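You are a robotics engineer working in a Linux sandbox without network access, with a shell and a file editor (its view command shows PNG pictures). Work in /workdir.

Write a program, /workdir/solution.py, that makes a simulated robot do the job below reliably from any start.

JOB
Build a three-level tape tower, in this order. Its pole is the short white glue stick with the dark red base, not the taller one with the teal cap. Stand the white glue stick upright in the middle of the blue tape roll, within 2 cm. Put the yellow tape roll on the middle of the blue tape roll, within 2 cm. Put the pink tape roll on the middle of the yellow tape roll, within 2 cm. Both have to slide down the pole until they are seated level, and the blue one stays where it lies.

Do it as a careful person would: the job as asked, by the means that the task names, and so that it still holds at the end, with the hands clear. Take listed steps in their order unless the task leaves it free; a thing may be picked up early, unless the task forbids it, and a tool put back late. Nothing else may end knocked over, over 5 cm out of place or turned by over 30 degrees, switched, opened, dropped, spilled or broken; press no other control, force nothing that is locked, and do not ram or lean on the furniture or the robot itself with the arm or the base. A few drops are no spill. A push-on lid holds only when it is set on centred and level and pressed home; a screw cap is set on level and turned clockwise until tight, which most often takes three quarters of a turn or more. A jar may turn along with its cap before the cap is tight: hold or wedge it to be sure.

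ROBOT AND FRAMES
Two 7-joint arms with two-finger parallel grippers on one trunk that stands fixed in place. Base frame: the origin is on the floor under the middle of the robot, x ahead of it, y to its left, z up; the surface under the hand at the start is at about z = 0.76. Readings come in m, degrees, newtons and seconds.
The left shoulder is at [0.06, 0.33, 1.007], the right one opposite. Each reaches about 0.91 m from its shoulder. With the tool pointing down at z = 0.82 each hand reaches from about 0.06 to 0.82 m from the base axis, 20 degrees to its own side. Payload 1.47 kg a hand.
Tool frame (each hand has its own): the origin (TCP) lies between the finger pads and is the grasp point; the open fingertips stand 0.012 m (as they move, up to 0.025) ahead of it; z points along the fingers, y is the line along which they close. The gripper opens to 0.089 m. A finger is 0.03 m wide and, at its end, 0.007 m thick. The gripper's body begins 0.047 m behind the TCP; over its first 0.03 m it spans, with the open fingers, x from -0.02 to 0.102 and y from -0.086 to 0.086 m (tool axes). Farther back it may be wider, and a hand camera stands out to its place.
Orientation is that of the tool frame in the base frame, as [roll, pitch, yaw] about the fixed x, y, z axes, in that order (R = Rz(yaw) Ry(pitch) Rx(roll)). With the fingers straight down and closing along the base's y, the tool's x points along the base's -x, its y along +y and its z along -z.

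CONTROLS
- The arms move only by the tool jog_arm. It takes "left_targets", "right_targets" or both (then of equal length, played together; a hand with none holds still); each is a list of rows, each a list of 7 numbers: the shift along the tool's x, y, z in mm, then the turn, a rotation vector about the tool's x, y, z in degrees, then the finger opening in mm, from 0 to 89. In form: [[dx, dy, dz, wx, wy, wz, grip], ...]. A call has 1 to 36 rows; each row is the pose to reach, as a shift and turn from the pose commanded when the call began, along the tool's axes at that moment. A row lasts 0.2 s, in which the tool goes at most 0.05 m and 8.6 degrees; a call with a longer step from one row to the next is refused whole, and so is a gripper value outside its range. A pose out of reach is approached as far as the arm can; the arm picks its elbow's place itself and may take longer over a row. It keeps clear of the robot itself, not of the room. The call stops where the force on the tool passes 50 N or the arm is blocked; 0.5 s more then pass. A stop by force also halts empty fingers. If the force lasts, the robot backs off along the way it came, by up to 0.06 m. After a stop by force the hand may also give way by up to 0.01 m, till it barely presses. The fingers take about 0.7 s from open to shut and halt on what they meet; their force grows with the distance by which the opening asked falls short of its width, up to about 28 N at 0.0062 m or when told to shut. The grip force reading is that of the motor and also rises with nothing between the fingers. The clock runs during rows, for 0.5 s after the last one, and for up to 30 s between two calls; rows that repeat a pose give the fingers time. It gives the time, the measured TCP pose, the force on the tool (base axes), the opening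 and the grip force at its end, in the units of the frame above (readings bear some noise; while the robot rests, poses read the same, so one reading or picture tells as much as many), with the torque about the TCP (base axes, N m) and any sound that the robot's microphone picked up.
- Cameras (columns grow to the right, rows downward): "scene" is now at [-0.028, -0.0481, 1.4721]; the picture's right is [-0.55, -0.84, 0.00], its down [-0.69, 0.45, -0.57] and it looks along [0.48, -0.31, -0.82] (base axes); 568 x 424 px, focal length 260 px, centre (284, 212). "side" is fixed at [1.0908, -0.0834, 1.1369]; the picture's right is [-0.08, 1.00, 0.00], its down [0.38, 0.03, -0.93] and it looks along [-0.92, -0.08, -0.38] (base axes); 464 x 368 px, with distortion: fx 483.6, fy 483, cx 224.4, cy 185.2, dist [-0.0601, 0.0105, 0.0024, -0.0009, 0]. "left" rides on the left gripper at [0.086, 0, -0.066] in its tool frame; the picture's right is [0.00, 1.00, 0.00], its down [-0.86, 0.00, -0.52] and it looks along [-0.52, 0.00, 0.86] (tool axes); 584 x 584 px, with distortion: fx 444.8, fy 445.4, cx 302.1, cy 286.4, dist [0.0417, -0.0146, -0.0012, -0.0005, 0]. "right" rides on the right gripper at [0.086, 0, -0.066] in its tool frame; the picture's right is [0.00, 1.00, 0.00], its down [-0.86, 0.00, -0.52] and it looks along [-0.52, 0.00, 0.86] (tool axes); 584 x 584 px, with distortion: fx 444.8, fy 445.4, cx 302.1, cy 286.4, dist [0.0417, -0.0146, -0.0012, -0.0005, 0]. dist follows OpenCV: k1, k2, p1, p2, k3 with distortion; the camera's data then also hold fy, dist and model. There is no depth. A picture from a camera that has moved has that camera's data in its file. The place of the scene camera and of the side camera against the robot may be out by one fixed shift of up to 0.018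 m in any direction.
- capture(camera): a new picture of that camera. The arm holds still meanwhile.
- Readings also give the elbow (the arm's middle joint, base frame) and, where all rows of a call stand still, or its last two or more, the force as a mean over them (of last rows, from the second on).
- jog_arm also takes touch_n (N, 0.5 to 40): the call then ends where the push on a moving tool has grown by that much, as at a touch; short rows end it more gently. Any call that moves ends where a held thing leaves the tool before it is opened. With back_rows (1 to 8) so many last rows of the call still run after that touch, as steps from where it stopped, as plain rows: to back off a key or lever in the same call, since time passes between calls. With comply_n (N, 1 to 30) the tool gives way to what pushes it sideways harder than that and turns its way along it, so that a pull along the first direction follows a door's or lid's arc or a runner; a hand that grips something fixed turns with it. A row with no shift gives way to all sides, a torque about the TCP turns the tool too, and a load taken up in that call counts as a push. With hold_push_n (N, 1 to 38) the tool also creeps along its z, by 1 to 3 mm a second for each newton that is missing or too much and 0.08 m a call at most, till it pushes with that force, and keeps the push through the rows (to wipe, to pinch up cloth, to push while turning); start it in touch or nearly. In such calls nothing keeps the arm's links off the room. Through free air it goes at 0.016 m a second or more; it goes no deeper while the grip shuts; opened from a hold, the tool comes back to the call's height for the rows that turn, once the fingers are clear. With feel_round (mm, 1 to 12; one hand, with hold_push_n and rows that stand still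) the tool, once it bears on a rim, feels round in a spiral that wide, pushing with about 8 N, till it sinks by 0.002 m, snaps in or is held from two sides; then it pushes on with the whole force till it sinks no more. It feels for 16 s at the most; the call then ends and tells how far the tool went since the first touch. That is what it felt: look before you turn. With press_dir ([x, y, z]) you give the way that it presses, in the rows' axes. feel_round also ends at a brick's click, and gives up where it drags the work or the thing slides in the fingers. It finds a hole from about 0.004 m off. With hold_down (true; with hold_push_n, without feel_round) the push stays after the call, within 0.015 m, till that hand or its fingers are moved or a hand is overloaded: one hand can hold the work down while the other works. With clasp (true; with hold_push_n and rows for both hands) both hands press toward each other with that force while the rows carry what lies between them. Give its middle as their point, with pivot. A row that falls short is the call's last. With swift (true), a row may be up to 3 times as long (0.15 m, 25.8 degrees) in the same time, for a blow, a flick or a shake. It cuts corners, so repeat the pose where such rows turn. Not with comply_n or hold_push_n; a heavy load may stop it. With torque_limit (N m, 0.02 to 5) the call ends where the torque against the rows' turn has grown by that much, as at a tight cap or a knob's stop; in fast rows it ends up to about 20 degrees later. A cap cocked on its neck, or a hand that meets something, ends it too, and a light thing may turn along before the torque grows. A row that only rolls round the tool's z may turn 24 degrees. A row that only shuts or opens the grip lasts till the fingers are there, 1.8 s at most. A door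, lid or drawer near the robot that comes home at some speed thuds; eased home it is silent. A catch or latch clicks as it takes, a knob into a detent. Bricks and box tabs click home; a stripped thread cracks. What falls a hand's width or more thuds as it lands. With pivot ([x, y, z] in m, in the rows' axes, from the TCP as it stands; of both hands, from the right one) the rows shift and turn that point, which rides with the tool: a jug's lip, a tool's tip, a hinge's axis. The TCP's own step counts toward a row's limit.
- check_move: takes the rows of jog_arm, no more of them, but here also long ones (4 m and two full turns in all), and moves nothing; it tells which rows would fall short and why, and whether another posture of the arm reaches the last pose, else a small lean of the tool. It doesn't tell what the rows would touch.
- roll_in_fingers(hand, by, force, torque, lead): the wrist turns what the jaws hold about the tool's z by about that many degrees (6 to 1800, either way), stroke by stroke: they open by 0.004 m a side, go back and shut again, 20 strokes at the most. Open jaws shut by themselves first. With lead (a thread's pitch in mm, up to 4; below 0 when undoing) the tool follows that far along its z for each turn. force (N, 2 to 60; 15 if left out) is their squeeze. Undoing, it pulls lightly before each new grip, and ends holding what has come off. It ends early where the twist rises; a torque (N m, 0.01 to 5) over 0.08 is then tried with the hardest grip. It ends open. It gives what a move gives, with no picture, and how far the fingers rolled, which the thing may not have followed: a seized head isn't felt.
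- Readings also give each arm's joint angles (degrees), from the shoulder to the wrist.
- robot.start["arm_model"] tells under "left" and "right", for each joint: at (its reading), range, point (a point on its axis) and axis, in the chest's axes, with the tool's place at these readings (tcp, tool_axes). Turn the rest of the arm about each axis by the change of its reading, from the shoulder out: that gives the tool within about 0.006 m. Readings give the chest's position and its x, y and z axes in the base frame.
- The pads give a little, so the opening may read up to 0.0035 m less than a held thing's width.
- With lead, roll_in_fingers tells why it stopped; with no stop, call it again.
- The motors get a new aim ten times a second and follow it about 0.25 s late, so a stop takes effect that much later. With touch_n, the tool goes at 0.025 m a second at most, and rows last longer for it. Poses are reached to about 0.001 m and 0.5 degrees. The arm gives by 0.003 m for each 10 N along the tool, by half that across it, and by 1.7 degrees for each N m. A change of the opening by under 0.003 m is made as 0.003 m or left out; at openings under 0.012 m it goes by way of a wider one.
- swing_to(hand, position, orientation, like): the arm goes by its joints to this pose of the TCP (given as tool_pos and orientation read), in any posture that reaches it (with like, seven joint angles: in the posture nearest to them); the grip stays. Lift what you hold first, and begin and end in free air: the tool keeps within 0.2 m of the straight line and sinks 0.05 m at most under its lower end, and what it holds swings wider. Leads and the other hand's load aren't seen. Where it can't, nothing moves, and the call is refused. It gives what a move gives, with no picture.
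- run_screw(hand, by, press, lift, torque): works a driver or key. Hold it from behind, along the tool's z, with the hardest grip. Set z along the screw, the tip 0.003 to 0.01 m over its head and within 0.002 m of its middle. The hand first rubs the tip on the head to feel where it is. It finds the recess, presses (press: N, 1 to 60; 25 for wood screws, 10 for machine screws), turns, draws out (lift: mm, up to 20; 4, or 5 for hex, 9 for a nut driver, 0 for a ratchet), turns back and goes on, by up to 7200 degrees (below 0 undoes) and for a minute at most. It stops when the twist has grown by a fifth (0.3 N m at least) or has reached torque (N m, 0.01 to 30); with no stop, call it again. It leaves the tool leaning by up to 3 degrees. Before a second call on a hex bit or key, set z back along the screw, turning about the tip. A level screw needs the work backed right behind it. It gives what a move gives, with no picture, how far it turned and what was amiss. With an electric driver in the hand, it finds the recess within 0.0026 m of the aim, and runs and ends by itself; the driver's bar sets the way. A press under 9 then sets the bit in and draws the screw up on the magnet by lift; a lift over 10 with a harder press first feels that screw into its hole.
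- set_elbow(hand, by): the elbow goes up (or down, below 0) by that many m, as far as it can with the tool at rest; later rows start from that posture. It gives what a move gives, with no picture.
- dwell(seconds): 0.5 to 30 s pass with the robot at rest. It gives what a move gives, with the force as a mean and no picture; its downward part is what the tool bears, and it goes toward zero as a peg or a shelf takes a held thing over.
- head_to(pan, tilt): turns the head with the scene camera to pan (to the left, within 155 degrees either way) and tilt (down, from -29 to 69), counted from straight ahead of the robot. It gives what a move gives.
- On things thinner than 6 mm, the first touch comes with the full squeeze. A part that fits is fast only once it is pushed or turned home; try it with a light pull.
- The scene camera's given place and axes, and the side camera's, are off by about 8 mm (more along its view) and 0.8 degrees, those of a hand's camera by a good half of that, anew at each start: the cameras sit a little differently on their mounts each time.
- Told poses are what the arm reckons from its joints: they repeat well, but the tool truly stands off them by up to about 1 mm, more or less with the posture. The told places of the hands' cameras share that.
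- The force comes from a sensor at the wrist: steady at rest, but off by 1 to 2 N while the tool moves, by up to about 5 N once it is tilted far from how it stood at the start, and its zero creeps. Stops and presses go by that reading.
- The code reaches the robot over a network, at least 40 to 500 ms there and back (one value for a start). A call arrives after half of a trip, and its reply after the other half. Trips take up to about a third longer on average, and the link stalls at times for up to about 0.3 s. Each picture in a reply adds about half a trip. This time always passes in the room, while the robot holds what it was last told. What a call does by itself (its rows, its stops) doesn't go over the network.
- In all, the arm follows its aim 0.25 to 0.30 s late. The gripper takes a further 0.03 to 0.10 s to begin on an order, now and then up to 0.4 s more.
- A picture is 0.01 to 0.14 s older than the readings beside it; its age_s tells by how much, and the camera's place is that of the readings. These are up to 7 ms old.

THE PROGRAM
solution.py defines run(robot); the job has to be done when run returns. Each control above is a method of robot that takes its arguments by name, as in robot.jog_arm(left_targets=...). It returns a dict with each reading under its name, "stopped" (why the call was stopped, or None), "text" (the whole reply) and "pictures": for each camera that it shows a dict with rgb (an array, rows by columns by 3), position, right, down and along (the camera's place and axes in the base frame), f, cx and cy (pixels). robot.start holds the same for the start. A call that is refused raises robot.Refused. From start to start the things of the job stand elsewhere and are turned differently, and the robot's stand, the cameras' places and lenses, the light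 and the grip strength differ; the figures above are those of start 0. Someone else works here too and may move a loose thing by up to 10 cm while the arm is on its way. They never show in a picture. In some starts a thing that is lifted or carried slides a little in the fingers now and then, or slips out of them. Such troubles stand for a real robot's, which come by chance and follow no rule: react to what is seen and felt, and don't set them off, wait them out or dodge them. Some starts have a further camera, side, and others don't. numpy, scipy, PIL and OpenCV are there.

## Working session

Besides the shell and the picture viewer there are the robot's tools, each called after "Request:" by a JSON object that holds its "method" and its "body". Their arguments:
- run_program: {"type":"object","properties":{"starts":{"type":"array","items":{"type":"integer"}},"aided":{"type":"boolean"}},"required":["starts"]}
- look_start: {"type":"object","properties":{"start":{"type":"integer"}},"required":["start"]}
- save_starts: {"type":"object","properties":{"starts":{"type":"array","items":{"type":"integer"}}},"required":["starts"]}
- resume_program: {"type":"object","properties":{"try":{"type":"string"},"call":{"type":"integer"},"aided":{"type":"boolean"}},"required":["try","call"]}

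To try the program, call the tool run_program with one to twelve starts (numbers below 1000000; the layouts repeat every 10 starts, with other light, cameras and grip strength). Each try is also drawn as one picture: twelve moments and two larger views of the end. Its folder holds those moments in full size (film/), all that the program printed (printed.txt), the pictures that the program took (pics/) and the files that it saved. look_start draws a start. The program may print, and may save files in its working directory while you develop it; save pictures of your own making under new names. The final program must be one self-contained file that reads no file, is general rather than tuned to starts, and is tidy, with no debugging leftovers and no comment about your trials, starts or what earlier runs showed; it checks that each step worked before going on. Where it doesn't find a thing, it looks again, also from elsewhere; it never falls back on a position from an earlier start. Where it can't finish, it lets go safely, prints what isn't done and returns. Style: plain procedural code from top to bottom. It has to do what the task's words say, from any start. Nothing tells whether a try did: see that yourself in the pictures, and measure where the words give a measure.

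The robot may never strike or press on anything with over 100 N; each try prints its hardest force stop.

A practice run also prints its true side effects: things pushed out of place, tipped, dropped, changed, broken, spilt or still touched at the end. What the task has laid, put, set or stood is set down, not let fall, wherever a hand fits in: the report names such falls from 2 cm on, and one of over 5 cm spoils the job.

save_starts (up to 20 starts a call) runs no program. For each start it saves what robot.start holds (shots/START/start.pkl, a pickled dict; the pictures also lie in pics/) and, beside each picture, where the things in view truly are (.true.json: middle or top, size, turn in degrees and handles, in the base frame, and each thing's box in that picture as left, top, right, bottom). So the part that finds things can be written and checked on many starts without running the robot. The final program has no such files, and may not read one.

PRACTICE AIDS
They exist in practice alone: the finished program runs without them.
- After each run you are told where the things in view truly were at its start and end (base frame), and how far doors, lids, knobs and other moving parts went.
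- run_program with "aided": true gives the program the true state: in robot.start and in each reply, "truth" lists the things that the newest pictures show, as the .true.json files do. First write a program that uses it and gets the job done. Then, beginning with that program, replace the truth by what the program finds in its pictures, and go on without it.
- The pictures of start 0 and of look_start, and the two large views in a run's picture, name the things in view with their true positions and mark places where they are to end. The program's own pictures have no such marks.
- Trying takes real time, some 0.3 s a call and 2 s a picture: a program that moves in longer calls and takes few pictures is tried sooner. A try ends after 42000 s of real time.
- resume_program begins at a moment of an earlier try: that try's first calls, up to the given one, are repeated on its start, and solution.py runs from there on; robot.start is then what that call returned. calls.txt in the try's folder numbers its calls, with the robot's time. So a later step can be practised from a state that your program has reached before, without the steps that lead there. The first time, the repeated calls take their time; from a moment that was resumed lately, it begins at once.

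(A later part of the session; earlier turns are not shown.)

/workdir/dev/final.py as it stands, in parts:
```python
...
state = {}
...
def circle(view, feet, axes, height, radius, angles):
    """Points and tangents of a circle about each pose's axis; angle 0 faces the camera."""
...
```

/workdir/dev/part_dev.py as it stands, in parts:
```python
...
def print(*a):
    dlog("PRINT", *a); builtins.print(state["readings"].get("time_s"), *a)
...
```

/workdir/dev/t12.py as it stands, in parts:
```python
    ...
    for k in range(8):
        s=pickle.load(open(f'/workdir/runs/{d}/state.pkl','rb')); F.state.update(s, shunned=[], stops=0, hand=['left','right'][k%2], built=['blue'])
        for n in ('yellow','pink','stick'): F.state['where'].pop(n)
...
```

Request:
{"method": "run_program", "body": {"starts": [322], "aided": true}}

```text
start 322: the program ran to its end; ended at 177 s after 109 calls; force stops 0; side effects: none; picture: runs/021_start322/film.png
truly, at the start (base frame, m): empty glue stick middle [0.575, 0.0, 0.797], turned 17.0 degrees; white craft table top [0.9, 0.25, 0.76], turned -90.0 degrees; yellow washi tape middle [0.68, 0.194, 0.767], turned 91.0 degrees; blue washi tape middle [0.491, 0.173, 0.767], turned -90.0 degrees; pink washi tape middle [0.496, -0.029, 0.767], turned -177.0 degrees; green washi tape middle [0.62, 0.335, 0.767], turned -90.0 degrees; ink blending tool middle [0.77, -0.2, 0.797], turned -90.0 degrees; heart print wing cutout middle [0.75, 0.481, 0.761], its own corners [[0.735, 0.502, 0.76], [0.726, 0.47, 0.761], [0.763, 0.447, 0.765], [0.777, 0.507, 0.76]], 100% lying open; jar lid middle [0.835, 0.373, 0.809], turned -78.0 degrees; small lace butterfly middle [0.765, 0.49, 0.762], its own corners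 [[0.741, 0.51, 0.761], [0.741, 0.469, 0.762], [0.786, 0.461, 0.763], [0.791, 0.514, 0.761]], 100% lying open; seven-leaf sprig cutout middle [0.759, 0.508, 0.762], its own corners [[0.732, 0.526, 0.763], [0.741, 0.499, 0.762], [0.777, 0.491, 0.762], [0.786, 0.513, 0.762]], 100% lying open; texture paste jar middle [0.835, 0.373, 0.786], turned -78.0 degrees; coral ink pad lid middle [0.762, -0.282, 0.773], turned -97.0 degrees; coral ink pad middle [0.762, -0.282, 0.767], turned -97.0 degrees; long rose cutout middle [0.784, 0.498, 0.761], its own corners [[0.743, 0.526, 0.761], [0.771, 0.481, 0.761], [0.83, 0.476, 0.761], [0.766, 0.531, 0.761]], 100% lying open
truly, at the end (base frame, m): empty glue stick middle [0.491, 0.173, 0.797], turned 70.0 degrees; white craft table top [0.9, 0.25, 0.76], turned -90.0 degrees; yellow washi tape middle [0.492, 0.173, 0.782], turned 84.0 degrees; blue washi tape middle [0.492, 0.173, 0.767], turned -90.0 degrees; pink washi tape middle [0.492, 0.173, 0.797], turned -143.0 degrees; green washi tape middle [0.62, 0.335, 0.767], turned -90.0 degrees; heart print wing cutout middle [0.75, 0.481, 0.761], its own corners [[0.735, 0.502, 0.76], [0.726, 0.47, 0.761], [0.763, 0.447, 0.765], [0.777, 0.507, 0.76]], 100% lying open; teal ink pad lid middle [0.757, -0.381, 0.773], turned -85.0 degrees; black ink pad lid middle [0.766, -0.485, 0.773], turned -74.0 degrees; seven-leaf sprig cutout middle [0.759, 0.508, 0.762], its own corners [[0.732, 0.526, 0.763], [0.741, 0.499, 0.762], [0.777, 0.491, 0.762], [0.786, 0.513, 0.762]], 100% lying open; teal ink pad middle [0.757, -0.381, 0.767], turned -85.0 degrees; small lace butterfly middle [0.765, 0.49, 0.762], its own corners [[0.741, 0.51, 0.761], [0.741, 0.469, 0.762], [0.786, 0.461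, 0.763], [0.791, 0.514, 0.761]], 100% lying open; black ink pad middle [0.766, -0.485, 0.767], turned -74.0 degrees
177.0 The tower stands.
```

```bash
cd /workdir && grep -n -E "^  #(3[0-9]|4[0-9]|5[0-5]) " runs/021_start322/detail.txt | cut -c1-220; echo; for d in runs/0*; do n=$(grep -c "slipped\|does not sit" $d/printed.txt 2>/dev/null); [ "$n" != "0" ] && echo -n "$(basename $d):$n "; done; echo; ls -d runs/0* | wc -l
```

```text
58:  #30 59.0 l n5 [5.750e-01 6.000e-04 9.024e-01] [-180    0  -33] j [ 58  35 -34  85  20  66 -12] o 0.0889 g 0.1 F [-0.2, 0.0, -0.3]  
59:  #31 60.2 l n3 [5.743e-01 8.000e-04 8.803e-01] [-180    0  -33] j [ 58  36 -33  87  21  63 -13] o 0.0432 g 0.0 F [-0.3, -0.3, -0.3]  
64:  #33 62.0 l n2 [ 5.752e-01 -5.000e-04  8.808e-01] [-180    0  -33] j [ 58  36 -33  87  21  63 -12] o 0.0432 g 0.1 F [-0.1, -0.1, -0.2]  
65:  #34 65.2 l n13 [0.5755 0.     0.8216] [180   0 -33] j [ 56  40 -30  90  24  56 -14] o 0.0432 g 0.1 F [-0.3, 0.2, 0.0]  
66:  #35 66.4 l n2 [0.5755 0.     0.8217] [180   0 -33] j [ 56  40 -30  90  24  56 -14] o 0.0187 g 21.0 F [-0.1, 0.3, 0.0]  
67:  #36 67.6 l n3 [ 5.754e-01 -2.000e-04  8.512e-01] [-180    0  -32] j [ 58  38 -33  89  23  59 -13] o 0.0187 g 20.6 F [0.0, 0.2, -0.3]  
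70:  #38 69.6 l n4 [0.5472 0.0202 0.8527] [180   0 -24] j [ 63  32 -36  99  22  56  -6] o 0.0187 g 20.8 F [-0.1, 0.3, -0.2]  
71:  #39 71.1 l n4 [0.5228 0.0423 0.8528] [180   0 -15] j [ 67  27 -39 108  21  52   2] o 0.0187 g 20.9 F [0.2, 0.2, 0.0]  
72:  #40 72.5 l n4 [0.4996 0.0669 0.8539] [-180    0   -6] j [ 71  22 -43 116  19  50  12] o 0.0187 g 20.9 F [0.3, 0.5, -0.2]  
73:  #41 73.9 l n4 [0.4817 0.096  0.8526] [180   0   3] j [ 74  16 -47 123  16  47  20] o 0.0187 g 19.9 F [0.1, 0.2, -0.1]  
74:  #42 75.3 l n4 [0.4671 0.127  0.8526] [180   0  11] j [ 79  11 -53 130  12  44  29] o 0.0187 g 20.9 F [0.0, 0.2, 0.0]  
75:  #43 76.7 l n4 [0.4672 0.1266 0.8941] [180   0  11] j [ 81   4 -55 127   4  50  35] o 0.0187 g 20.3 F [0.1, 0.2, 0.0]  
76:  #44 78.1 l n4 [0.4542 0.1591 0.8925] [-180    0   20] j [ 80  -3 -56 132  -3  50  46] o 0.0187 g 20.8 F [0.2, 0.1, -0.2]  
81:  #46 80.4 l n5 [0.4927 0.1735 0.8534] [180   0  20] j [ 76  14 -57 128  16  46  28] o 0.0187 g 21.1 F [-0.6, 0.2, 0.0]  
84:  #48 81.9 l n2 [0.4929 0.1735 0.8534] [-180    1   20] j [ 75  14 -57 127  17  47  28] o 0.0187 g 20.9 F [-0.2, 0.0, -0.1]  
85:  #49 83.9 l n7 [0.4925 0.1731 0.8297] [-180    1   20] j [ 72  18 -54 128  21  44  24] o 0.0187 g 20.8 F [-0.3, 0.5, 0.0]  
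86:  #50 86.9 l n15 [0.4926 0.1733 0.8217] [-180    1   20] j [ 71  19 -52 128  22  43  23] o 0.0187 g 20.6 F [-0.1, 0.2, 0.4] stopped in row 12 (left hand): the force on the tool changed by as much as was asked; the com
88:  #51 88.1 l n2 [0.4926 0.1733 0.8217] [-180    1   20] j [ 71  19 -52 128  22  43  23] o 0.0387 g 0.2 F [-0.1, 0.2, -0.2]  
89:  #52 90.1 l n7 [0.4929 0.1738 0.9013] [180   1  20] j [ 78   6 -59 125   7  53  35] o 0.0387 g 0.0 F [-0.3, 0.6, -0.1]  
90:  #53 92.1 l n7 [0.476  0.1777 0.9017] [180 -16 -20] j [ 77 -17 -58 143 -26  32  19] o 0.0889 g 0.1 F [-0.5, 0.6, 0.5]  
94:  #55 94.6 l n8 [0.6722 0.2011 0.901 ] [-180  -25  -12] j [ 56  28 -47 110  39  29 -27] o 0.0889 g 0.0 F [-0.5, 0.4, 1.1]  

008_start15:1 009_start22:2 012_start44:3 012_start48:1 013_start50:1 013_start51:2 015_start61:2 017_start63:2 019_start84:1 020_start322:6 
78
```

```bash
cd /workdir && cat dev/t12.py | head -60; ls -d runs/018* ; cat > /tmp/rel.py <<'E'
import pickle,glob,numpy as np,cv2,re
ims=[]
for d in sorted(glob.glob('runs/018*'))[:10]:
    s=pickle.load(open(d+'/state.pkl','rb')); r=s['relief']
    im=cv2.applyColorMap((r/0.1*255).astype(np.uint8),cv2.COLORMAP_VIRIDIS)
    im=cv2.resize(im,None,fx=2.2,fy=2.2,interpolation=cv2.INTER_NEAREST)
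    def px(p): return (int((p[1]+0.6)/0.005*2.2),int((p[0]-0.3)/0.005*2.2))
    pts=[]
    for l in open(d+'/detail.txt'):
        m=re.match(r'  #\d+ \S+ (\w) n\d+ \[([^\]]*)\].* o (\S+)',l)
        if m:
            p=np.array(m.group(2).split(),float); o=float(m.group(3))
            if 0.017<o<0.020 or 0.0395<o<0.0428:
                cv2.circle(im,px(p),2,(255,255,255) if o<0.03 else (0,0,255),-1); pts.append(p)
    pts=np.array(pts)
    bare=np.argwhere(r==0)
    first=[(0.3+0.005*np.argmax(r[:,j]==0)) for j in range(r.shape[1]) if (r[:,j]==0).any()]
    print(d,'min x carried',pts[:,0].min().round(3),'max z',pts[:,2].max().round(3),'bare first x pct',np.percentile(first,[0,5,25,50,75]).round(3),'blue',s['where']['blue'][0].round(3))
    im=im[::-1,::-1].copy()
    cv2.putText(im,d[5:],(3,14),0,.45,(0,0,0),1); ims.append(im)
while len(ims)%3: ims.append(np.zeros_like(ims[0]))
cv2.imwrite('view/rel.png',np.vstack([np.hstack(ims[i:i+3]) for i in range(0,len(ims),3)]))
E
python3 /tmp/rel.py; grep -h -A12 '"white craft table"' shots/*/pics/000_scene.true.json 2>/dev/null | head -30
```

```text
# offline: how many steps does the planner need for a stick lying anywhere?
import sys,pickle,time,numpy as np,collections
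import final as F
rng=np.random.default_rng(int(sys.argv[1])); C=collections.Counter(); T=[]
for d in sys.argv[2:]:
    for k in range(8):
        s=pickle.load(open(f'/workdir/runs/{d}/state.pkl','rb')); F.state.update(s, shunned=[], stops=0, hand=['left','right'][k%2], built=['blue'])
        for n in ('yellow','pink','stick'): F.state['where'].pop(n)
        rel=F.relief_without('stick'); sp=F.free_spots(rel,F.on_table([.5,0]),0.045); sp=[p for p in sp if abs(p[1])<0.33]
        p=sp[rng.integers(len(sp))]; a=F.bearing(rng.uniform(0,360))
        F.state['where']['stick']=(p-0.037*a+0.0095*F.UP,a); out=[]
        for step in range(6):
            t=time.time()
            try: hand,g,held,spot,tw=F.plan('stick')
            except RuntimeError as e: out.append('NOPLAN'); break
            T.append(time.time()-t); F.state['hand']=hand
            if spot is None: out.append('tower'); break
            c,h=F.best_heading(hand,'stick',held,g,spot,F.relief_without('stick'),tw); e=F.holding_stance(held,spot,h)
            pose=F.in_hand(F.state['where']['stick'],g); R=F.frame(*e[3:])
            ax=R@pose[1]; F.state['where']['stick']=(e[:3]+R@pose[0],F.UP if ax[2]>.99 else ax); F.state['stops']+=1
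            out.append(f"{hand[0]}:{'lay' if tw is F.SIDEWAYS else 'up'}({g[3]-F.azimuth(hand,g):.0f},{g[4]:.0f})>({e[3]-F.azimuth(hand,e):.0f},{e[4]:.0f}) c{c:.1f}")
        C[len(out) if out[-1]=='tower' else 'bad']+=1
        if len(out)>3 or out[-1]!='tower' or k==0: print(d,p[:2].round(2),out)
print(C,'plan time max',round(max(T),1),'mean',round(np.mean(T),1))
runs/018_start63
runs/018_start70
runs/018_start71
runs/018_start72
runs/018_start73
runs/018_start74
runs/018_start75
runs/018_start76
runs/018_start77
runs/018_start78
runs/018_start79
runs/018_start63 min x carried 0.471 max z 0.882 bare first x pct [0.3   0.3   0.3   0.315 0.342] blue [0.681 0.099 0.761]
runs/018_start70 min x carried 0.436 max z 0.879 bare first x pct [0.39  0.395 0.395 0.4   0.4  ] blue [ 0.629 -0.159  0.76 ]
runs/018_start71 min x carried 0.524 max z 0.9 bare first x pct [0.48  0.488 0.495 0.495 0.495] blue [ 0.617 -0.078  0.76 ]
runs/018_start72 min x carried 0.454 max z 0.933 bare first x pct [0.42  0.425 0.445 0.445 0.45 ] blue [0.492 0.174 0.761]
runs/018_start73 min x carried 0.472 max z 0.879 bare first x pct [0.36  0.368 0.385 0.395 0.395] blue [0.682 0.101 0.76 ]
runs/018_start74 min x carried 0.462 max z 0.901 bare first x pct [0.41  0.415 0.445 0.445 0.45 ] blue [ 0.504 -0.127  0.76 ]
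runs/018_start75 min x carried 0.524 max z 0.881 bare first x pct [0.415 0.42  0.43  0.445 0.45 ] blue [ 0.597 -0.219  0.761]
runs/018_start76 min x carried 0.419 max z 0.879 bare first x pct [0.385 0.385 0.395 0.4   0.4  ] blue [0.419 0.124 0.76 ]
runs/018_start77 min x carried 0.432 max z 0.882 bare first x pct [0.38  0.38  0.395 0.395 0.396] blue [0.502 0.168 0.76 ]
runs/018_start78 min x carried 0.47 max z 0.879 bare first x pct [0.425 0.43  0.445 0.445 0.45 ] blue [0.712 0.008 0.761]
{"time_s": 0.0, "things": [{"name": "empty glue stick", "centre": [0.756, -0.033, 0.797], "size": [0.019, 0.019, 0.074], "yaw": -68.0, "tilt": 0, "foot_top_z": [0.76, 0.834], "box": [278, 209, 284, 226]}, {"name": "white craft table", "top": [0.95, 0.3, 0.76], "size": [1.56, 0.88], "yaw": -90.0, "box": [0, 146, 426, 367]}, {"name": "yellow washi tape", "centre": [0.559, 0.258, 0.767], "size": [0.045, 0.045, 0.017], "yaw": -112.0, "tilt": 0, "foot_top_z": [0.759, 0.776], "box": [190, 262, 204, 273]}, {"name": "blue washi tape", "centre": [0.617, -0.078, 0.767], "size": [0.045, 0.045, 0.017], "yaw": -90.0, "tilt": 0, "foot_top_z": [0.759, 0.776], "box": [289, 244, 301, 256]}, {"name": "pink washi tape", "centre": [0.518, -0.038, 0.767], "size": [0.045, 0.045, 0.017], "yaw": 125.0, "tilt": 0, "foot_top_z": [0.759, 0.776], "box": [278, 267, 292, 280]}, {"name": "green washi tape", "centre": [0.67, 0.34, 0.767], "size": [0.045, 0.045, 0.017], "yaw": -90.0, "tilt": 0, "foot_top_z": [0.759, 0.776]}]}
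--
{"time_s": 0.0, "things": [{"name": "empty glue stick", "centre": [0.588, -0.257, 0.797], "size": [0.019, 0.019, 0.074], "yaw": 156.0, "tilt": 0, "foot_top_z": [0.76, 0.834], "box": [313, 131, 320, 148]}, {"name": "white craft table", "top": [0.85, 0.3, 0.76], "size": [1.56, 0.88], "yaw": -90.0, "box": [0, 49, 381, 268]}, {"name": "yellow washi tape", "centre": [0.519, -0.156, 0.767], "size": [0.045, 0.045, 0.017], "yaw": -119.0, "tilt": 0, "foot_top_z": [0.759, 0.776], "box": [290, 155, 301, 166]}, {"name": "blue washi tape", "centre": [0.628, -0.16, 0.767], "size": [0.045, 0.045, 0.017], "yaw": -90.0, "tilt": 0, "foot_top_z": [0.759, 0.776], "box": [287, 135, 297, 145]}, {"name": "pink washi tape", "centre": [0.436, -0.076, 0.767], "size": [0.045, 0.045, 0.017], "yaw": 11.0, "tilt": 0, "foot_top_z": [0.759, 0.776], "box": [273, 174, 284, 186]}, {"name": "green washi tape", "centre": [0.57, 0.075, 0.767], "size": [0.045, 0.045, 0.017], "yaw": -90.0, "tilt": 0, "foot_top_z": [0.759, 0.776], "box": [231, 152, 243, 163]}, {"name": "ink blending tool", "centre": [0.72, -0.15, 0.797], "size": [0.033, 0.033, 0.074], "yaw": -90.0, "tilt": 0, "foot_top_z": [0.76, 0.834], "box": [282, 111, 290, 129]}, {"name": "black ink pad lid", "centre": [0.716, -0.435, 0.773], "size": [0.076, 0.076, 0.012], "yaw": -74.0, "tilt": 0, "foot_top_z": [0.767, 0.779], "box": [337, 110, 360, 127]}, {"name": "teal ink pad lid", "centre": [0.707, -0.331, 0.773], "size": [0.076, 0.076, 0.012], "yaw": -85.0, "tilt": 0, "foot_top_z": [0.767, 0.779], "box": [316, 114, 337, 130]}, {"name": "black ink pad", "centre": [0.716, -0.435, 0.767], "size": [0.076, 0.076, 0.014], "yaw": -74.0, "tilt": 0, "foot_top_z": [0.76, 0.774]}, {"name": "paste spatula", "centre": [0.791, -0.072, 0.769], "size": [0.189, 0.024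, 0.019], "yaw": 6.0, "tilt": 0, "foot_top_z": [0.759, 0.778], "box": [261, 104, 273, 131]}, {"name": "teal ink pad", "centre": [0.707, -0.331, 0.767], "size": [0.076, 0.076, 0.014], "yaw": -85.0, "tilt": 0, "foot_top_z": [0.76, 0.774]}, {"name": "coral ink pad lid", "centre": [0.712, -0.232, 0.773], "size": [0.076, 0.076, 0.012], "yaw": -97.0, "tilt": 0, "foot_top_z": [0.767, 0.779], "box": [295, 116, 314, 131]}, {"name": "coral ink pad", "centre": [0.712, -0.232, 0.767], "size": [0.076, 0.076, 0.014], "yaw": -97.0, "tilt": 0, "foot_top_z": [0.76, 0.774]}]}
--
{"time_s": 0.0, "things": [{"name": "empty glue stick", "centre": [0.756, -0.033, 0.797], "size": [0.019, 0.019, 0.074], "yaw": -68.0, "tilt": 0, "foot_top_z": [0.76, 0.834], "box": [281, 205, 287, 225]}, {"name": "white craft table", "top": [0.95, 0.3, 0.76], "size": [1.56, 0.88], "yaw": -90.0, "box": [0, 134, 448, 385]}, {"name": "yellow washi tape", "centre": [0.559, 0.258, 0.767], "size": [0.045, 0.045, 0.017], "yaw": -112.0, "tilt": 0, "foot_top_z": [0.759, 0.776], "box": [182, 263, 198, 278]}, {"name": "blue washi tape", "centre": [0.617, -0.078, 0.767], "size": [0.045, 0.045, 0.017], "yaw": -90.0, "tilt": 0, "foot_top_z": [0.759, 0.776], "box": [294, 244, 308, 258]}, {"name": "pink washi tape", "centre": [0.518, -0.038, 0.767], "size": [0.045, 0.045, 0.017], "yaw": 125.0, "tilt": 0, "foot_top_z": [0.759, 0.776], "box": [283, 270, 298, 286]}, {"name": "green washi tape", "centre": [0.67, 0.34, 0.767], "size": [0.045, 0.045, 0.017], "yaw": -90.0, "tilt": 0, "foot_top_z": [0.759, 0.776], "box": [163, 241, 178, 250]}, {"name": "ink blending tool", "centre": [0.82, -0.15, 0.797], "size": [0.033, 0.033, 0.074], "yaw": -90.0, "tilt": 0, "foot_top_z": [0.76, 0.834], "box": [311, 193, 320, 212]}, {"name": "coral ink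 pad lid", "centre": [0.812, -0.232, 0.773], "size": [0.076, 0.076, 0.012], "yaw": -97.0, "tilt": 0, "foot_top_z": [0.767, 0.779]}]}
--
{"time_s": 0.0, "things": [{"name": "empty glue stick", "centre": [0.575, 0.0, 0.797], "size": [0.019, 0.019, 0.074], "yaw": 17.0, "tilt": 0, "foot_top_z": [0.76, 0.834], "box": [198, 202, 209, 222]}, {"name": "white craft table", "top": [0.9, 0.25, 0.76], "size": [1.56, 0.88], "yaw": -90.0, "box": [0, 79, 384, 329]}, {"name": "yellow washi tape", "centre": [0.68, 0.194, 0.767], "size": [0.045, 0.045, 0.017], "yaw": 91.0, "tilt": 0, "foot_top_z": [0.759, 0.776], "box": [129, 203, 145, 217]}, {"name": "blue washi tape", "centre": [0.491, 0.173, 0.767], "size": [0.045, 0.045, 0.017], "yaw": -90.0, "tilt": 0, "foot_top_z": [0.759, 0.776], "box": [139, 250, 158, 266]}, {"name": "pink washi tape", "centre": [0.496, -0.029, 0.767], "size": [0.045, 0.045, 0.017], "yaw": -177.0, "tilt": 0, "foot_top_z": [0.759, 0.776], "box": [213, 228, 228, 243]}, {"name": "green washi tape", "centre": [0.62, 0.335, 0.767], "size": [0.045, 0.045, 0.017], "yaw": -90.0, "tilt": 0, "foot_top_z": [0.759, 0.776], "box": [77, 231, 96, 246]}]}
--
{"time_s": 0.0, "things": [{"name": "empty glue stick", "centre": [0.722, 0.013, 0.797], "size": [0.019, 0.019, 0.074], "yaw": 82.0, "tilt": 0, "foot_top_z": [0.76, 0.834], "box": [212, 200, 221, 217]}, {"name": "white craft table", "top": [0.85, 0.3, 0.76], "size": [1.56, 0.88], "yaw": -90.0, "box": [0, 136, 380, 424]}, {"name": "yellow washi tape", "centre": [0.659, 0.199, 0.767], "size": [0.045, 0.045, 0.017], "yaw": -13.0, "tilt": 0, "foot_top_z": [0.759, 0.776], "box": [160, 231, 174, 243]}, {"name": "blue washi tape", "centre": [0.681, 0.098, 0.767], "size": [0.045, 0.045, 0.017], "yaw": -90.0, "tilt": 0, "foot_top_z":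 [0.759, 0.776], "box": [189, 220, 202, 232]}, {"name": "pink washi tape", "centre": [0.472, -0.087, 0.767], "size": [0.045, 0.045, 0.017], "yaw": 173.0, "tilt": 0, "foot_top_z": [0.759, 0.776], "box": [251, 253, 264, 266]}, {"name": "green washi tape", "centre": [0.483, 0.22, 0.767], "size": [0.045, 0.045, 0.017], "yaw": -90.0, "tilt": 0, "foot_top_z": [0.759, 0.776], "box": [151, 274, 168, 289]}, {"name": "ink blending tool", "centre": [0.72, -0.15, 0.797], "size": [0.033, 0.033, 0.074], "yaw": -90.0, "tilt": 0, "foot_top_z": [0.76, 0.834], "box": [255, 203, 263, 209]}, {"name": "coral ink pad lid", "centre": [0.712, -0.232, 0.773], "size": [0.076, 0.076, 0.012], "yaw": -97.0, "tilt": 0, "foot_top_z": [0.767, 0.779], "box": [269, 199, 290, 209]}, {"name": "coral ink pad", "centre": [0.712, -0.232, 0.767], "size": [0.076, 0.076, 0.014], "yaw": -97.0, "tilt": 0, "foot_top_z": [0.76, 0.774]}, {"name": "teal ink pad lid", "centre": [0.707, -0.331, 0.773], "size": [0.076, 0.076, 0.012], "yaw": -85.0, "tilt": 0, "foot_top_z": [0.767, 0.779], "box": [291, 189, 315, 207]}, {"name": "paste spatula", "centre": [0.791, -0.072, 0.769], "size": [0.189, 0.024, 0.019], "yaw": 6.0, "tilt": 0, "foot_top_z": [0.759, 0.778]}, {"name": "teal ink pad", "centre": [0.707, -0.331, 0.767], "size": [0.076, 0.076, 0.014], "yaw": -85.0, "tilt": 0, "foot_top_z": [0.76, 0.774]}]}
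--
{"time_s": 0.0, "things": [{"name": "empty glue stick", "centre": [0.67, -0.096, 0.797], "size": [0.019, 0.019, 0.074], "yaw": -57.0, "tilt": 0, "foot_top_z": [0.76, 0.834], "box": [213, 194, 222, 211]}, {"name": "white craft table", "top": [0.9, 0.3, 0.76], "size": [1.56, 0.88], "yaw": -90.0, "box": [0, 110, 341, 367]}, {"name": "yellow washi tape", "centre": [0.536, -0.009, 0.767], "size": [0.045, 0.045, 0.017], "yaw": -45.0, "tilt": 0, "foot_top_z": [0.759, 0.776], "box": [200, 236, 214, 249]}, {"name": "blue washi tape", "centre": [0.504, -0.127, 0.767], "size": [0.045, 0.045, 0.017], "yaw": -90.0, "tilt": 0, "foot_top_z": [0.759, 0.776], "box": [236, 230, 249, 242]}, {"name": "pink washi tape", "centre": [0.462, 0.04, 0.767], "size": [0.045, 0.045, 0.017], "yaw": 12.0, "tilt": 0, "foot_top_z": [0.759, 0.776], "box": [191, 259, 206, 273]}, {"name": "green washi tape", "centre": [0.62, 0.174, 0.767], "size": [0.045, 0.045, 0.017], "yaw": -90.0, "tilt": 0, "foot_top_z": [0.759, 0.776], "box": [140, 239, 155, 252]}]}
--
{"time_s": 0.0, "things": [{"name": "empty glue stick", "centre": [0.735, 0.228, 0.797], "size": [0.019, 0.019, 0.074], "yaw": 143.0, "tilt": 0, "foot_top_z": [0.76, 0.834], "box": [158, 166, 171, 184]}, {"name": "white craft table", "top": [0.9, 0.35, 0.76], "size": [1.56, 0.88], "yaw": -90.0, "box": [0, 78, 369, 297]}, {"name": "yellow washi tape", "centre": [0.69, 0.074, 0.767], "size": [0.045, 0.045, 0.017], "yaw": 51.0, "tilt": 0, "foot_top_z": [0.759, 0.776], "box": [204, 176, 217, 187]}, {"name": "blue washi tape", "centre": [0.596, -0.217, 0.767], "size": [0.045, 0.045, 0.017], "yaw": -90.0, "tilt": 0, "foot_top_z": [0.759, 0.776], "box": [287, 177, 299, 189]}, {"name": "pink washi tape", "centre": [0.526, -0.128, 0.767], "size": [0.045, 0.045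, 0.017], "yaw": -160.0, "tilt": 0, "foot_top_z": [0.759, 0.776], "box": [268, 196, 280, 209]}, {"name": "teal ink pad lid", "centre": [0.757, -0.281, 0.773], "size": [0.076, 0.076, 0.012], "yaw": -85.0, "tilt": 0, "foot_top_z": [0.767, 0.779]}, {"name": "coral ink pad lid", "centre": [0.762, -0.182, 0.773], "size": [0.076, 0.076, 0.012], "yaw": -97.0, "tilt": 0, "foot_top_z": [0.767, 0.779], "box": [262, 146, 281, 163]}, {"name": "teal ink pad", "centre": [0.757, -0.281, 0.767], "size": [0.076, 0.076, 0.014], "yaw": -85.0, "tilt": 0, "foot_top_z": [0.76, 0.774]}, {"name": "coral ink pad", "centre": [0.762, -0.182, 0.767], "size": [0.076, 0.076, 0.014], "yaw": -97.0, "tilt": 0, "foot_top_z": [0.76, 0.774]}, {"name": "ink blending tool", "centre": [0.77, -0.1, 0.797], "size": [0.033, 0.033, 0.074], "yaw": -90.0, "tilt": 0, "foot_top_z": [0.76, 0.834], "box": [247, 144, 256, 162]}, {"name": "black ink pad lid", "centre": [0.766, -0.385, 0.773], "size": [0.076, 0.076, 0.012], "yaw": -74.0, "tilt": 0, "foot_top_z": [0.767, 0.779]}, {"name": "black ink pad", "centre": [0.766, -0.385, 0.767], "size": [0.076, 0.076, 0.014], "yaw": -74.0, "tilt": 0, "foot_top_z": [0.76, 0.774]}, {"name": "heart print wing cutout", "centre": [0.75, 0.581, 0.761], "corners": [[0.777, 0.607, 0.76], [0.74, 0.607, 0.761], [0.726, 0.57, 0.761], [0.763, 0.547, 0.765]], "top_z": 0.765, "own_corners": [[0.735, 0.602, 0.76], [0.726, 0.57, 0.761], [0.763, 0.547, 0.765], [0.777, 0.607, 0.76]], "lies_open": 1.0, "box": [60, 195, 76, 205]}, {"name": "seven-leaf sprig cutout", "centre": [0.759, 0.608, 0.762], "corners": [[0.786, 0.613, 0.762], [0.732, 0.626, 0.763], [0.737, 0.604, 0.763], [0.777, 0.591, 0.762]], "top_z": 0.763, "own_corners": [[0.732, 0.626, 0.763], [0.741, 0.599, 0.762], [0.777, 0.591, 0.762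], [0.786, 0.613, 0.762]], "lies_open": 1.0, "box": [53, 194, 63, 205]}, {"name": "small lace butterfly", "centre": [0.765, 0.59, 0.762], "corners": [[0.786, 0.561, 0.763], [0.791, 0.614, 0.761], [0.741, 0.61, 0.761], [0.741, 0.569, 0.762]], "top_z": 0.763, "own_corners": [[0.741, 0.61, 0.761], [0.741, 0.569, 0.762], [0.786, 0.561, 0.763], [0.791, 0.614, 0.761]], "lies_open": 1.0, "box": [58, 191, 73, 203]}, {"name": "amen stamp", "centre": [0.838, -0.262, 0.771], "size": [0.045, 0.035, 0.023], "yaw": -99.0, "tilt": 0, "foot_top_z": [0.76, 0.783], "box": [280, 135, 288, 144]}]}
< truncated lines 59-62 >
... 0.024, 0.019], "yaw": 6.0, "tilt": 0, "foot_top_z": [0.759, 0.778]}]}
--
{"time_s": 0.0, "things": [{"name": "empty glue stick", "centre": [0.646, -0.218, 0.797], "size": [0.019, 0.019, 0.074], "yaw": -131.0, "tilt": 0, "foot_top_z": [0.76, 0.834], "box": [267, 129, 272, 146]}, {"name": "white craft table", "top": [0.9, 0.3, 0.76], "size": [1.56, 0.88], "yaw": -90.0, "box": [0, 47, 354, 317]}, {"name": "yellow washi tape", "centre": [0.472, 0.18, 0.767], "size": [0.045, 0.045, 0.017], "yaw": 149.0, "tilt": 0, "foot_top_z": [0.759, 0.776], "box": [172, 200, 186, 213]}, {"name": "blue washi tape", "centre": [0.712, 0.008, 0.767], "size": [0.045, 0.045, 0.017], "yaw": -90.0, "tilt": 0, "foot_top_z": [0.759, 0.776], "box": [207, 141, 219, 152]}, {"name": "pink washi tape", "centre": [0.493, 0.038, 0.767], "size": [0.045, 0.045, 0.017], "yaw": -26.0, "tilt": 0, "foot_top_z": [0.759, 0.776], "box": [211, 184, 224, 196]}, {"name": "green washi tape", "centre": [0.62, 0.152, 0.767], "size": [0.045, 0.045, 0.017], "yaw": -90.0, "tilt": 0, "foot_top_z": [0.759, 0.776], "box": [174, 167, 187, 179]}, {"name": "coral ink pad lid", "centre": [0.762, -0.232, 0.773], "size": [0.076,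 0.076, 0.012], "yaw": -97.0, "tilt": 0, "foot_top_z": [0.767, 0.779], "box": [254, 115, 275, 131]}, {"name": "teal ink pad lid", "centre": [0.757, -0.331, 0.773], "size": [0.076, 0.076, 0.012], "yaw": -85.0, "tilt": 0, "foot_top_z": [0.767, 0.779], "box": [275, 110, 297, 127]}, {"name": "coral ink pad", "centre": [0.762, -0.232, 0.767], "size": [0.076, 0.076, 0.014], "yaw": -97.0, "tilt": 0, "foot_top_z": [0.76, 0.774]}, {"name": "teal ink pad", "centre": [0.757, -0.331, 0.767], "size": [0.076, 0.076, 0.014], "yaw": -85.0, "tilt": 0, "foot_top_z": [0.76, 0.774]}, {"name": "ink blending tool", "centre": [0.77, -0.15, 0.797], "size": [0.033, 0.033, 0.074], "yaw": -90.0, "tilt": 0, "foot_top_z": [0.76, 0.834], "box": [241, 113, 250, 131]}, {"name": "black ink pad lid", "centre": [0.766, -0.435, 0.773], "size": [0.076, 0.076, 0.012], "yaw": -74.0, "tilt": 0, "foot_top_z": [0.767, 0.779], "box": [295, 105, 318, 120]}, {"name": "black ink pad", "centre": [0.766, -0.435, 0.767], "size": [0.076, 0.076, 0.014], "yaw": -74.0, "tilt": 0, "foot_top_z": [0.76, 0.774]}, {"name": "amen stamp", "centre": [0.838, -0.312, 0.771], "size": [0.045, 0.035, 0.023], "yaw": -99.0, "tilt": 0, "foot_top_z": [0.76, 0.783], "box": [270, 103, 281, 113]}, {"name": "paste spatula", "centre": [0.841, -0.072, 0.769], "size": [0.189, 0.024, 0.019], "yaw": 6.0, "tilt": 0, "foot_top_z": [0.759, 0.778], "box": [217, 110, 233, 136]}, {"name": "jar lid", "centre": [0.835, 0.423, 0.809], "size": [0.063, 0.062, 0.013], "yaw": -78.0, "tilt": 0, "foot_top_z": [0.803, 0.816]}]}
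--
{"time_s": 0.0, "things": [{"name": "empty glue stick", "centre": [0.782, 0.144, 0.797], "size": [0.019, 0.019, 0.074], "yaw": 174.0, "tilt": 0, "foot_top_z": [0.76, 0.834], "box": [201, 196, 210, 213]}, {"name": "white craft table", "top": [0.95, 0.3, 0.76], "size": [1.56, 0.88], "yaw": -90.0, "box": [0, 124, 397, 386]}, {"name": "yellow washi tape", "centre": [0.555, 0.347, 0.767], "size": [0.045, 0.045, 0.017], "yaw": -49.0, "tilt": 0, "foot_top_z": [0.759, 0.776], "box": [132, 260, 148, 274]}, {"name": "blue washi tape", "centre": [0.712, 0.007, 0.767], "size": [0.045, 0.045, 0.017], "yaw": -90.0, "tilt": 0, "foot_top_z": [0.759, 0.776], "box": [238, 212, 250, 223]}, {"name": "pink washi tape", "centre": [0.631, -0.175, 0.767], "size": [0.045, 0.045, 0.017], "yaw": -129.0, "tilt": 0, "foot_top_z": [0.759, 0.776], "box": [290, 221, 300, 232]}, {"name": "green washi tape", "centre": [0.67, 0.286, 0.767], "size": [0.045, 0.045, 0.017], "yaw": -90.0, "tilt": 0, "foot_top_z": [0.759, 0.776], "box": [158, 231, 172, 243]}, {"name": "ink blending tool", "centre": [0.82, -0.15, 0.797], "size": [0.033, 0.033, 0.074], "yaw": -90.0, "tilt": 0, "foot_top_z": [0.76, 0.834]}, {"name": "coral ink pad lid", "centre": [0.812, -0.232, 0.773], "size": [0.076, 0.076, 0.012], "yaw": -97.0, "tilt": 0, "foot_top_z": [0.767, 0.779]}, {"name": "coral ink pad", "centre": [0.812, -0.232, 0.767], "size": [0.076, 0.076, 0.014], "yaw": -97.0, "tilt": 0, "foot_top_z": [0.76, 0.774]}]}
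--
{"time_s": 0.0, "things": [{"name": "empty glue stick", "centre": [0.575, 0.0, 0.797], "size": [0.019, 0.019, 0.074], "yaw": 17.0, "tilt": 0, "foot_top_z": [0.76, 0.834], "box": [240, 166, 247, 182]}, {"name": "white craft table", "top": [0.9, 0.25, 0.76], "size": [1.56, 0.88], "yaw": -90.0, "box": [0, 76, 381, 295]}, {"name": "yellow washi tape", "centre": [0.68, 0.194, 0.767], "size": [0.045, 0.045, 0.017], "yaw": 91.0, "tilt": 0, "foot_top_z": [0.759, 0.776], "box": [190, 164, 202, 173]}, {"name": "blue washi tape", "centre": [0.491, 0.173, 0.767], "size": [0.045, 0.045, 0.017], "yaw": -90.0, "tilt": 0, "foot_top_z": [0.759, 0.776], "box": [196, 198, 209, 209]}, {"name": "pink washi tape", "centre": [0.496, -0.029, 0.767], "size": [0.045, 0.045, 0.017], "yaw": -177.0, "tilt": 0, "foot_top_z": [0.759, 0.776], "box": [249, 188, 260, 198]}, {"name": "green washi tape", "centre": [0.62, 0.335, 0.767], "size": [0.045, 0.045, 0.017], "yaw": -90.0, "tilt": 0, "foot_top_z": [0.759, 0.776], "box": [155, 180, 167, 191]}, {"name": "ink blending tool", "centre": [0.77, -0.2, 0.797], "size": [0.033, 0.033, 0.074], "yaw": -90.0, "tilt": 0, "foot_top_z": [0.76, 0.834], "box": [278, 136, 285, 144]}, {"name": "coral ink pad lid", "centre": [0.762, -0.282, 0.773], "size": [0.076, 0.076, 0.012], "yaw": -97.0, "tilt": 0, "foot_top_z": [0.767, 0.779], "box": [293, 133, 308, 144]}, {"name": "coral ink pad", "centre": [0.762, -0.282, 0.767], "size": [0.076, 0.076, 0.014], "yaw": -97.0, "tilt": 0, "foot_top_z": [0.76, 0.774]}]}
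--
{"time_s": 0.0, "things": [{"name": "empty glue stick", "centre": [0.722, 0.013, 0.797], "size": [0.019, 0.019, 0.074], "yaw": 82.0, "tilt": 0, "foot_top_z": [0.76, 0.834], "box": [270, 126, 276, 144]}, {"name": "white craft table", "top": [0.85, 0.3, 0.76], "size": [1.56, 0.88], "yaw": -90.0, "box": [0, 61, 430, 269]}, {"name": "yellow washi tape", "centre": [0.659, 0.199, 0.767], "size": [0.045, 0.045, 0.017], "yaw": -13.0, "tilt": 0, "foot_top_z": [0.759, 0.776], "box": [218, 149, 230, 160]}, {"name": "blue washi tape", "centre": [0.681, 0.098, 0.767], "size": [0.045, 0.045, 0.017], "yaw": -90.0, "tilt": 0, "foot_top_z": [0.759, 0.776], "box": [245, 144, 257, 155]}, {"name": "pink washi tape", "centre": [0.472, -0.087, 0.767], "size": [0.045, 0.045, 0.017], "yaw": 173.0, "tilt": 0, "foot_top_z": [0.759, 0.776], "box": [297, 186, 310, 199]}, {"name": "green washi tape", "centre": [0.483, 0.22, 0.767], "size": [0.045, 0.045, 0.017], "yaw": -90.0, "tilt": 0, "foot_top_z": [0.759, 0.776], "box": [207, 186, 220, 199]}, {"name": "jar lid", "centre": [0.785, 0.423, 0.809], "size": [0.063, 0.062, 0.013], "yaw": -78.0, "tilt": 0, "foot_top_z": [0.803, 0.816], "box": [158, 118, 176, 131]}, {"name": "texture paste jar", "centre": [0.785, 0.423, 0.786], "size": [0.06, 0.06, 0.052], "yaw": -78.0, "tilt": 0, "foot_top_z": [0.76, 0.812], "box": [161, 125, 180, 139]}, {"name": "leaf stencil", "centre": [0.84, 0.271, 0.761], "corners": [[0.919, 0.198, 0.762], [0.912, 0.351, 0.762], [0.76, 0.344, 0.761], [0.767, 0.191, 0.762]], "top_z": 0.762, "own_corners": [[0.76, 0.344, 0.761], [0.767, 0.191, 0.762], [0.919, 0.198, 0.762], [0.912, 0.351, 0.762]], "lies_open": 1.0, "box": [191, 111, 230, 137]}, {"name": "tall verse card", "centre": [0.848, 0.267, 0.761], "corners": [[0.895, 0.23,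 0.761], [0.895, 0.303, 0.761], [0.801, 0.303, 0.761], [0.801, 0.23, 0.761]], "top_z": 0.761, "own_corners": [[0.801, 0.303, 0.761], [0.801, 0.23, 0.761], [0.895, 0.23, 0.761], [0.895, 0.303, 0.761]], "lies_open": 1.0, "box": [202, 115, 222, 130]}, {"name": "striped binder page", "centre": [0.852, 0.266, 0.761], "corners": [[0.959, 0.196, 0.761], [0.954, 0.344, 0.761], [0.745, 0.336, 0.761], [0.75, 0.189, 0.762]], "top_z": 0.762, "own_corners": [[0.745, 0.336, 0.761], [0.75, 0.189, 0.762], [0.959, 0.196, 0.761], [0.954, 0.344, 0.761]], "lies_open": 1.0, "box": [192, 105, 231, 140]}, {"name": "heart print wing cutout", "centre": [0.7, 0.531, 0.761], "corners": [[0.727, 0.557, 0.76], [0.69, 0.557, 0.761], [0.676, 0.52, 0.761], [0.713, 0.497, 0.765]], "top_z": 0.765, "own_corners": [[0.685, 0.552, 0.76], [0.676, 0.52, 0.761], [0.713, 0.497, 0.765], [0.727, 0.557, 0.76]], "lies_open": 1.0, "box": [133, 147, 148, 155]}, {"name": "small lace butterfly", "centre": [0.715, 0.54, 0.762], "corners": [[0.736, 0.511, 0.763], [0.741, 0.564, 0.761], [0.691, 0.56, 0.761], [0.691, 0.519, 0.762]], "top_z": 0.763, "own_corners": [[0.691, 0.56, 0.761], [0.691, 0.519, 0.762], [0.736, 0.511, 0.763], [0.741, 0.564, 0.761]], "lies_open": 1.0, "box": [132, 143, 146, 152]}, {"name": "rainbow binder page", "centre": [0.855, 0.121, 0.761], "corners": [[0.96, 0.048, 0.761], [0.96, 0.193, 0.761], [0.75, 0.194, 0.761], [0.75, 0.048, 0.761]], "top_z": 0.761, "own_corners": [[0.75, 0.194, 0.761], [0.75, 0.048, 0.761], [0.96, 0.048, 0.761], [0.96, 0.193, 0.761]], "lies_open": 1.0, "box": [229, 104, 265, 138]}, {"name": "seven-leaf sprig cutout", "centre": [0.709, 0.558, 0.762], "corners": [[0.736, 0.563, 0.762], [0.682, 0.576, 0.763], [0.687, 0.554, 0.763], [0.727, 0.541, 0.762]], "top_z": 0.763, "own_corners":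 [[0.682, 0.576, 0.763], [0.691, 0.549, 0.762], [0.727, 0.541, 0.762], [0.736, 0.563, 0.762]], "lies_open": 1.0, "box": [128, 145, 137, 152]}, {"name": "word strip", "centre": [0.807, 0.501, 0.762], "corners": [[0.855, 0.478, 0.76], [0.764, 0.531, 0.761], [0.76, 0.524, 0.761], [0.851, 0.471, 0.76]], "top_z": 0.762, "own_corners": [[0.76, 0.524, 0.761], [0.851, 0.471, 0.76], [0.855, 0.478, 0.76], [0.764, 0.531, 0.761]], "lies_open": 1.0, "box": [144, 125, 159, 138]}]}
--
{"time_s": 0.0, "things": [{"name": "empty glue stick", "centre": [0.67, -0.096, 0.797], "size": [0.019, 0.019, 0.074], "yaw": -57.0, "tilt": 0, "foot_top_z": [0.76, 0.834], "box": [228, 171, 236, 188]}, {"name": "white craft table", "top": [0.9, 0.3, 0.76], "size": [1.56, 0.88], "yaw": -90.0, "box": [0, 88, 357, 390]}, {"name": "yellow washi tape", "centre": [0.536, -0.009, 0.767], "size": [0.045, 0.045, 0.017], "yaw": -45.0, "tilt": 0, "foot_top_z": [0.759, 0.776], "box": [212, 213, 226, 225]}, {"name": "blue washi tape", "centre": [0.504, -0.127, 0.767], "size": [0.045, 0.045, 0.017], "yaw": -90.0, "tilt": 0, "foot_top_z": [0.759, 0.776], "box": [248, 209, 261, 221]}, {"name": "pink washi tape", "centre": [0.462, 0.04, 0.767], "size": [0.045, 0.045, 0.017], "yaw": 12.0, "tilt": 0, "foot_top_z": [0.759, 0.776], "box": [202, 234, 217, 248]}, {"name": "green washi tape", "centre": [0.62, 0.174, 0.767], "size": [0.045, 0.045, 0.017], "yaw": -90.0, "tilt": 0, "foot_top_z": [0.759, 0.776], "box": [154, 211, 169, 224]}, {"name": "ink blending tool", "centre": [0.77, -0.15, 0.797], "size": [0.033, 0.033, 0.074], "yaw": -90.0, "tilt": 0, "foot_top_z": [0.76, 0.834], "box": [234, 151, 244, 169]}, {"name": "coral ink pad lid", "centre": [0.762, -0.232, 0.773], "size": [0.076, 0.076, 0.012], "yaw": -97.0, "tilt":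 0, "foot_top_z": [0.767, 0.779], "box": [249, 153, 261, 166]}, {"name": "coral ink pad", "centre": [0.762, -0.232, 0.767], "size": [0.076, 0.076, 0.014], "yaw": -97.0, "tilt": 0, "foot_top_z": [0.76, 0.774]}, {"name": "teal ink pad lid", "centre": [0.757, -0.331, 0.773], "size": [0.076, 0.076, 0.012], "yaw": -85.0, "tilt": 0, "foot_top_z": [0.767, 0.779]}, {"name": "teal ink pad", "centre": [0.757, -0.331, 0.767], "size": [0.076, 0.076, 0.014], "yaw": -85.0, "tilt": 0, "foot_top_z": [0.76, 0.774]}]}
--
{"time_s": 0.0, "things": [{"name": "empty glue stick", "centre": [0.735, 0.228, 0.797], "size": [0.019, 0.019, 0.074], "yaw": 143.0, "tilt": 0, "foot_top_z": [0.76, 0.834], "box": [166, 201, 177, 218]}, {"name": "white craft table", "top": [0.9, 0.35, 0.76], "size": [1.56, 0.88], "yaw": -90.0, "box": [0, 121, 373, 329]}, {"name": "yellow washi tape", "centre": [0.69, 0.074, 0.767], "size": [0.045, 0.045, 0.017], "yaw": 51.0, "tilt": 0, "foot_top_z": [0.759, 0.776], "box": [210, 211, 222, 222]}, {"name": "blue washi tape", "centre": [0.596, -0.217, 0.767], "size": [0.045, 0.045, 0.017], "yaw": -90.0, "tilt": 0, "foot_top_z": [0.759, 0.776], "box": [291, 215, 303, 226]}, {"name": "pink washi tape", "centre": [0.526, -0.128, 0.767], "size": [0.045, 0.045, 0.017], "yaw": -160.0, "tilt": 0, "foot_top_z": [0.759, 0.776], "box": [272, 234, 284, 246]}, {"name": "teal ink pad lid", "centre": [0.757, -0.281, 0.773], "size": [0.076, 0.076, 0.012], "yaw": -85.0, "tilt": 0, "foot_top_z": [0.767, 0.779], "box": [290, 181, 313, 197]}, {"name": "teal ink pad", "centre": [0.757, -0.281, 0.767], "size": [0.076, 0.076, 0.014], "yaw": -85.0, "tilt": 0, "foot_top_z": [0.76, 0.774]}, {"name": "coral ink pad lid", "centre": [0.762, -0.182, 0.773], "size": [0.076, 0.076, 0.012], "yaw": -97.0, "tilt":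 0, "foot_top_z": [0.767, 0.779], "box": [268, 184, 288, 200]}, {"name": "coral ink pad", "centre": [0.762, -0.182, 0.767], "size": [0.076, 0.076, 0.014], "yaw": -97.0, "tilt": 0, "foot_top_z": [0.76, 0.774]}, {"name": "black ink pad lid", "centre": [0.766, -0.385, 0.773], "size": [0.076, 0.076, 0.012], "yaw": -74.0, "tilt": 0, "foot_top_z": [0.767, 0.779], "box": [312, 176, 336, 192]}, {"name": "ink blending tool", "centre": [0.77, -0.1, 0.797], "size": [0.033, 0.033, 0.074], "yaw": -90.0, "tilt": 0, "foot_top_z": [0.76, 0.834], "box": [254, 181, 262, 199]}, {"name": "black ink pad", "centre": [0.766, -0.385, 0.767], "size": [0.076, 0.076, 0.014], "yaw": -74.0, "tilt": 0, "foot_top_z": [0.76, 0.774]}, {"name": "amen stamp", "centre": [0.838, -0.262, 0.771], "size": [0.045, 0.035, 0.023], "yaw": -99.0, "tilt": 0, "foot_top_z": [0.76, 0.783], "box": [286, 173, 297, 182]}, {"name": "heart print wing cutout", "centre": [0.75, 0.581, 0.761], "corners": [[0.777, 0.607, 0.76], [0.74, 0.607, 0.761], [0.726, 0.57, 0.761], [0.763, 0.547, 0.765]], "top_z": 0.765, "own_corners": [[0.735, 0.602, 0.76], [0.726, 0.57, 0.761], [0.763, 0.547, 0.765], [0.777, 0.607, 0.76]], "lies_open": 1.0, "box": [67, 226, 83, 236]}, {"name": "seven-leaf sprig cutout", "centre": [0.759, 0.608, 0.762], "corners": [[0.786, 0.613, 0.762], [0.732, 0.626, 0.763], [0.737, 0.604, 0.763], [0.777, 0.591, 0.762]], "top_z": 0.763, "own_corners": [[0.732, 0.626, 0.763], [0.741, 0.599, 0.762], [0.777, 0.591, 0.762], [0.786, 0.613, 0.762]], "lies_open": 1.0, "box": [59, 226, 71, 236]}, {"name": "small lace butterfly", "centre": [0.765, 0.59, 0.762], "corners": [[0.786, 0.561, 0.763], [0.791, 0.614, 0.761], [0.741, 0.61, 0.761], [0.741, 0.569, 0.762]], "top_z": 0.763, "own_corners": [[0.741, 0.61, 0.761], [0.741, 0.569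, 0.762], [0.786, 0.561, 0.763], [0.791, 0.614, 0.761]], "lies_open": 1.0, "box": [66, 223, 81, 234]}]}
--
```

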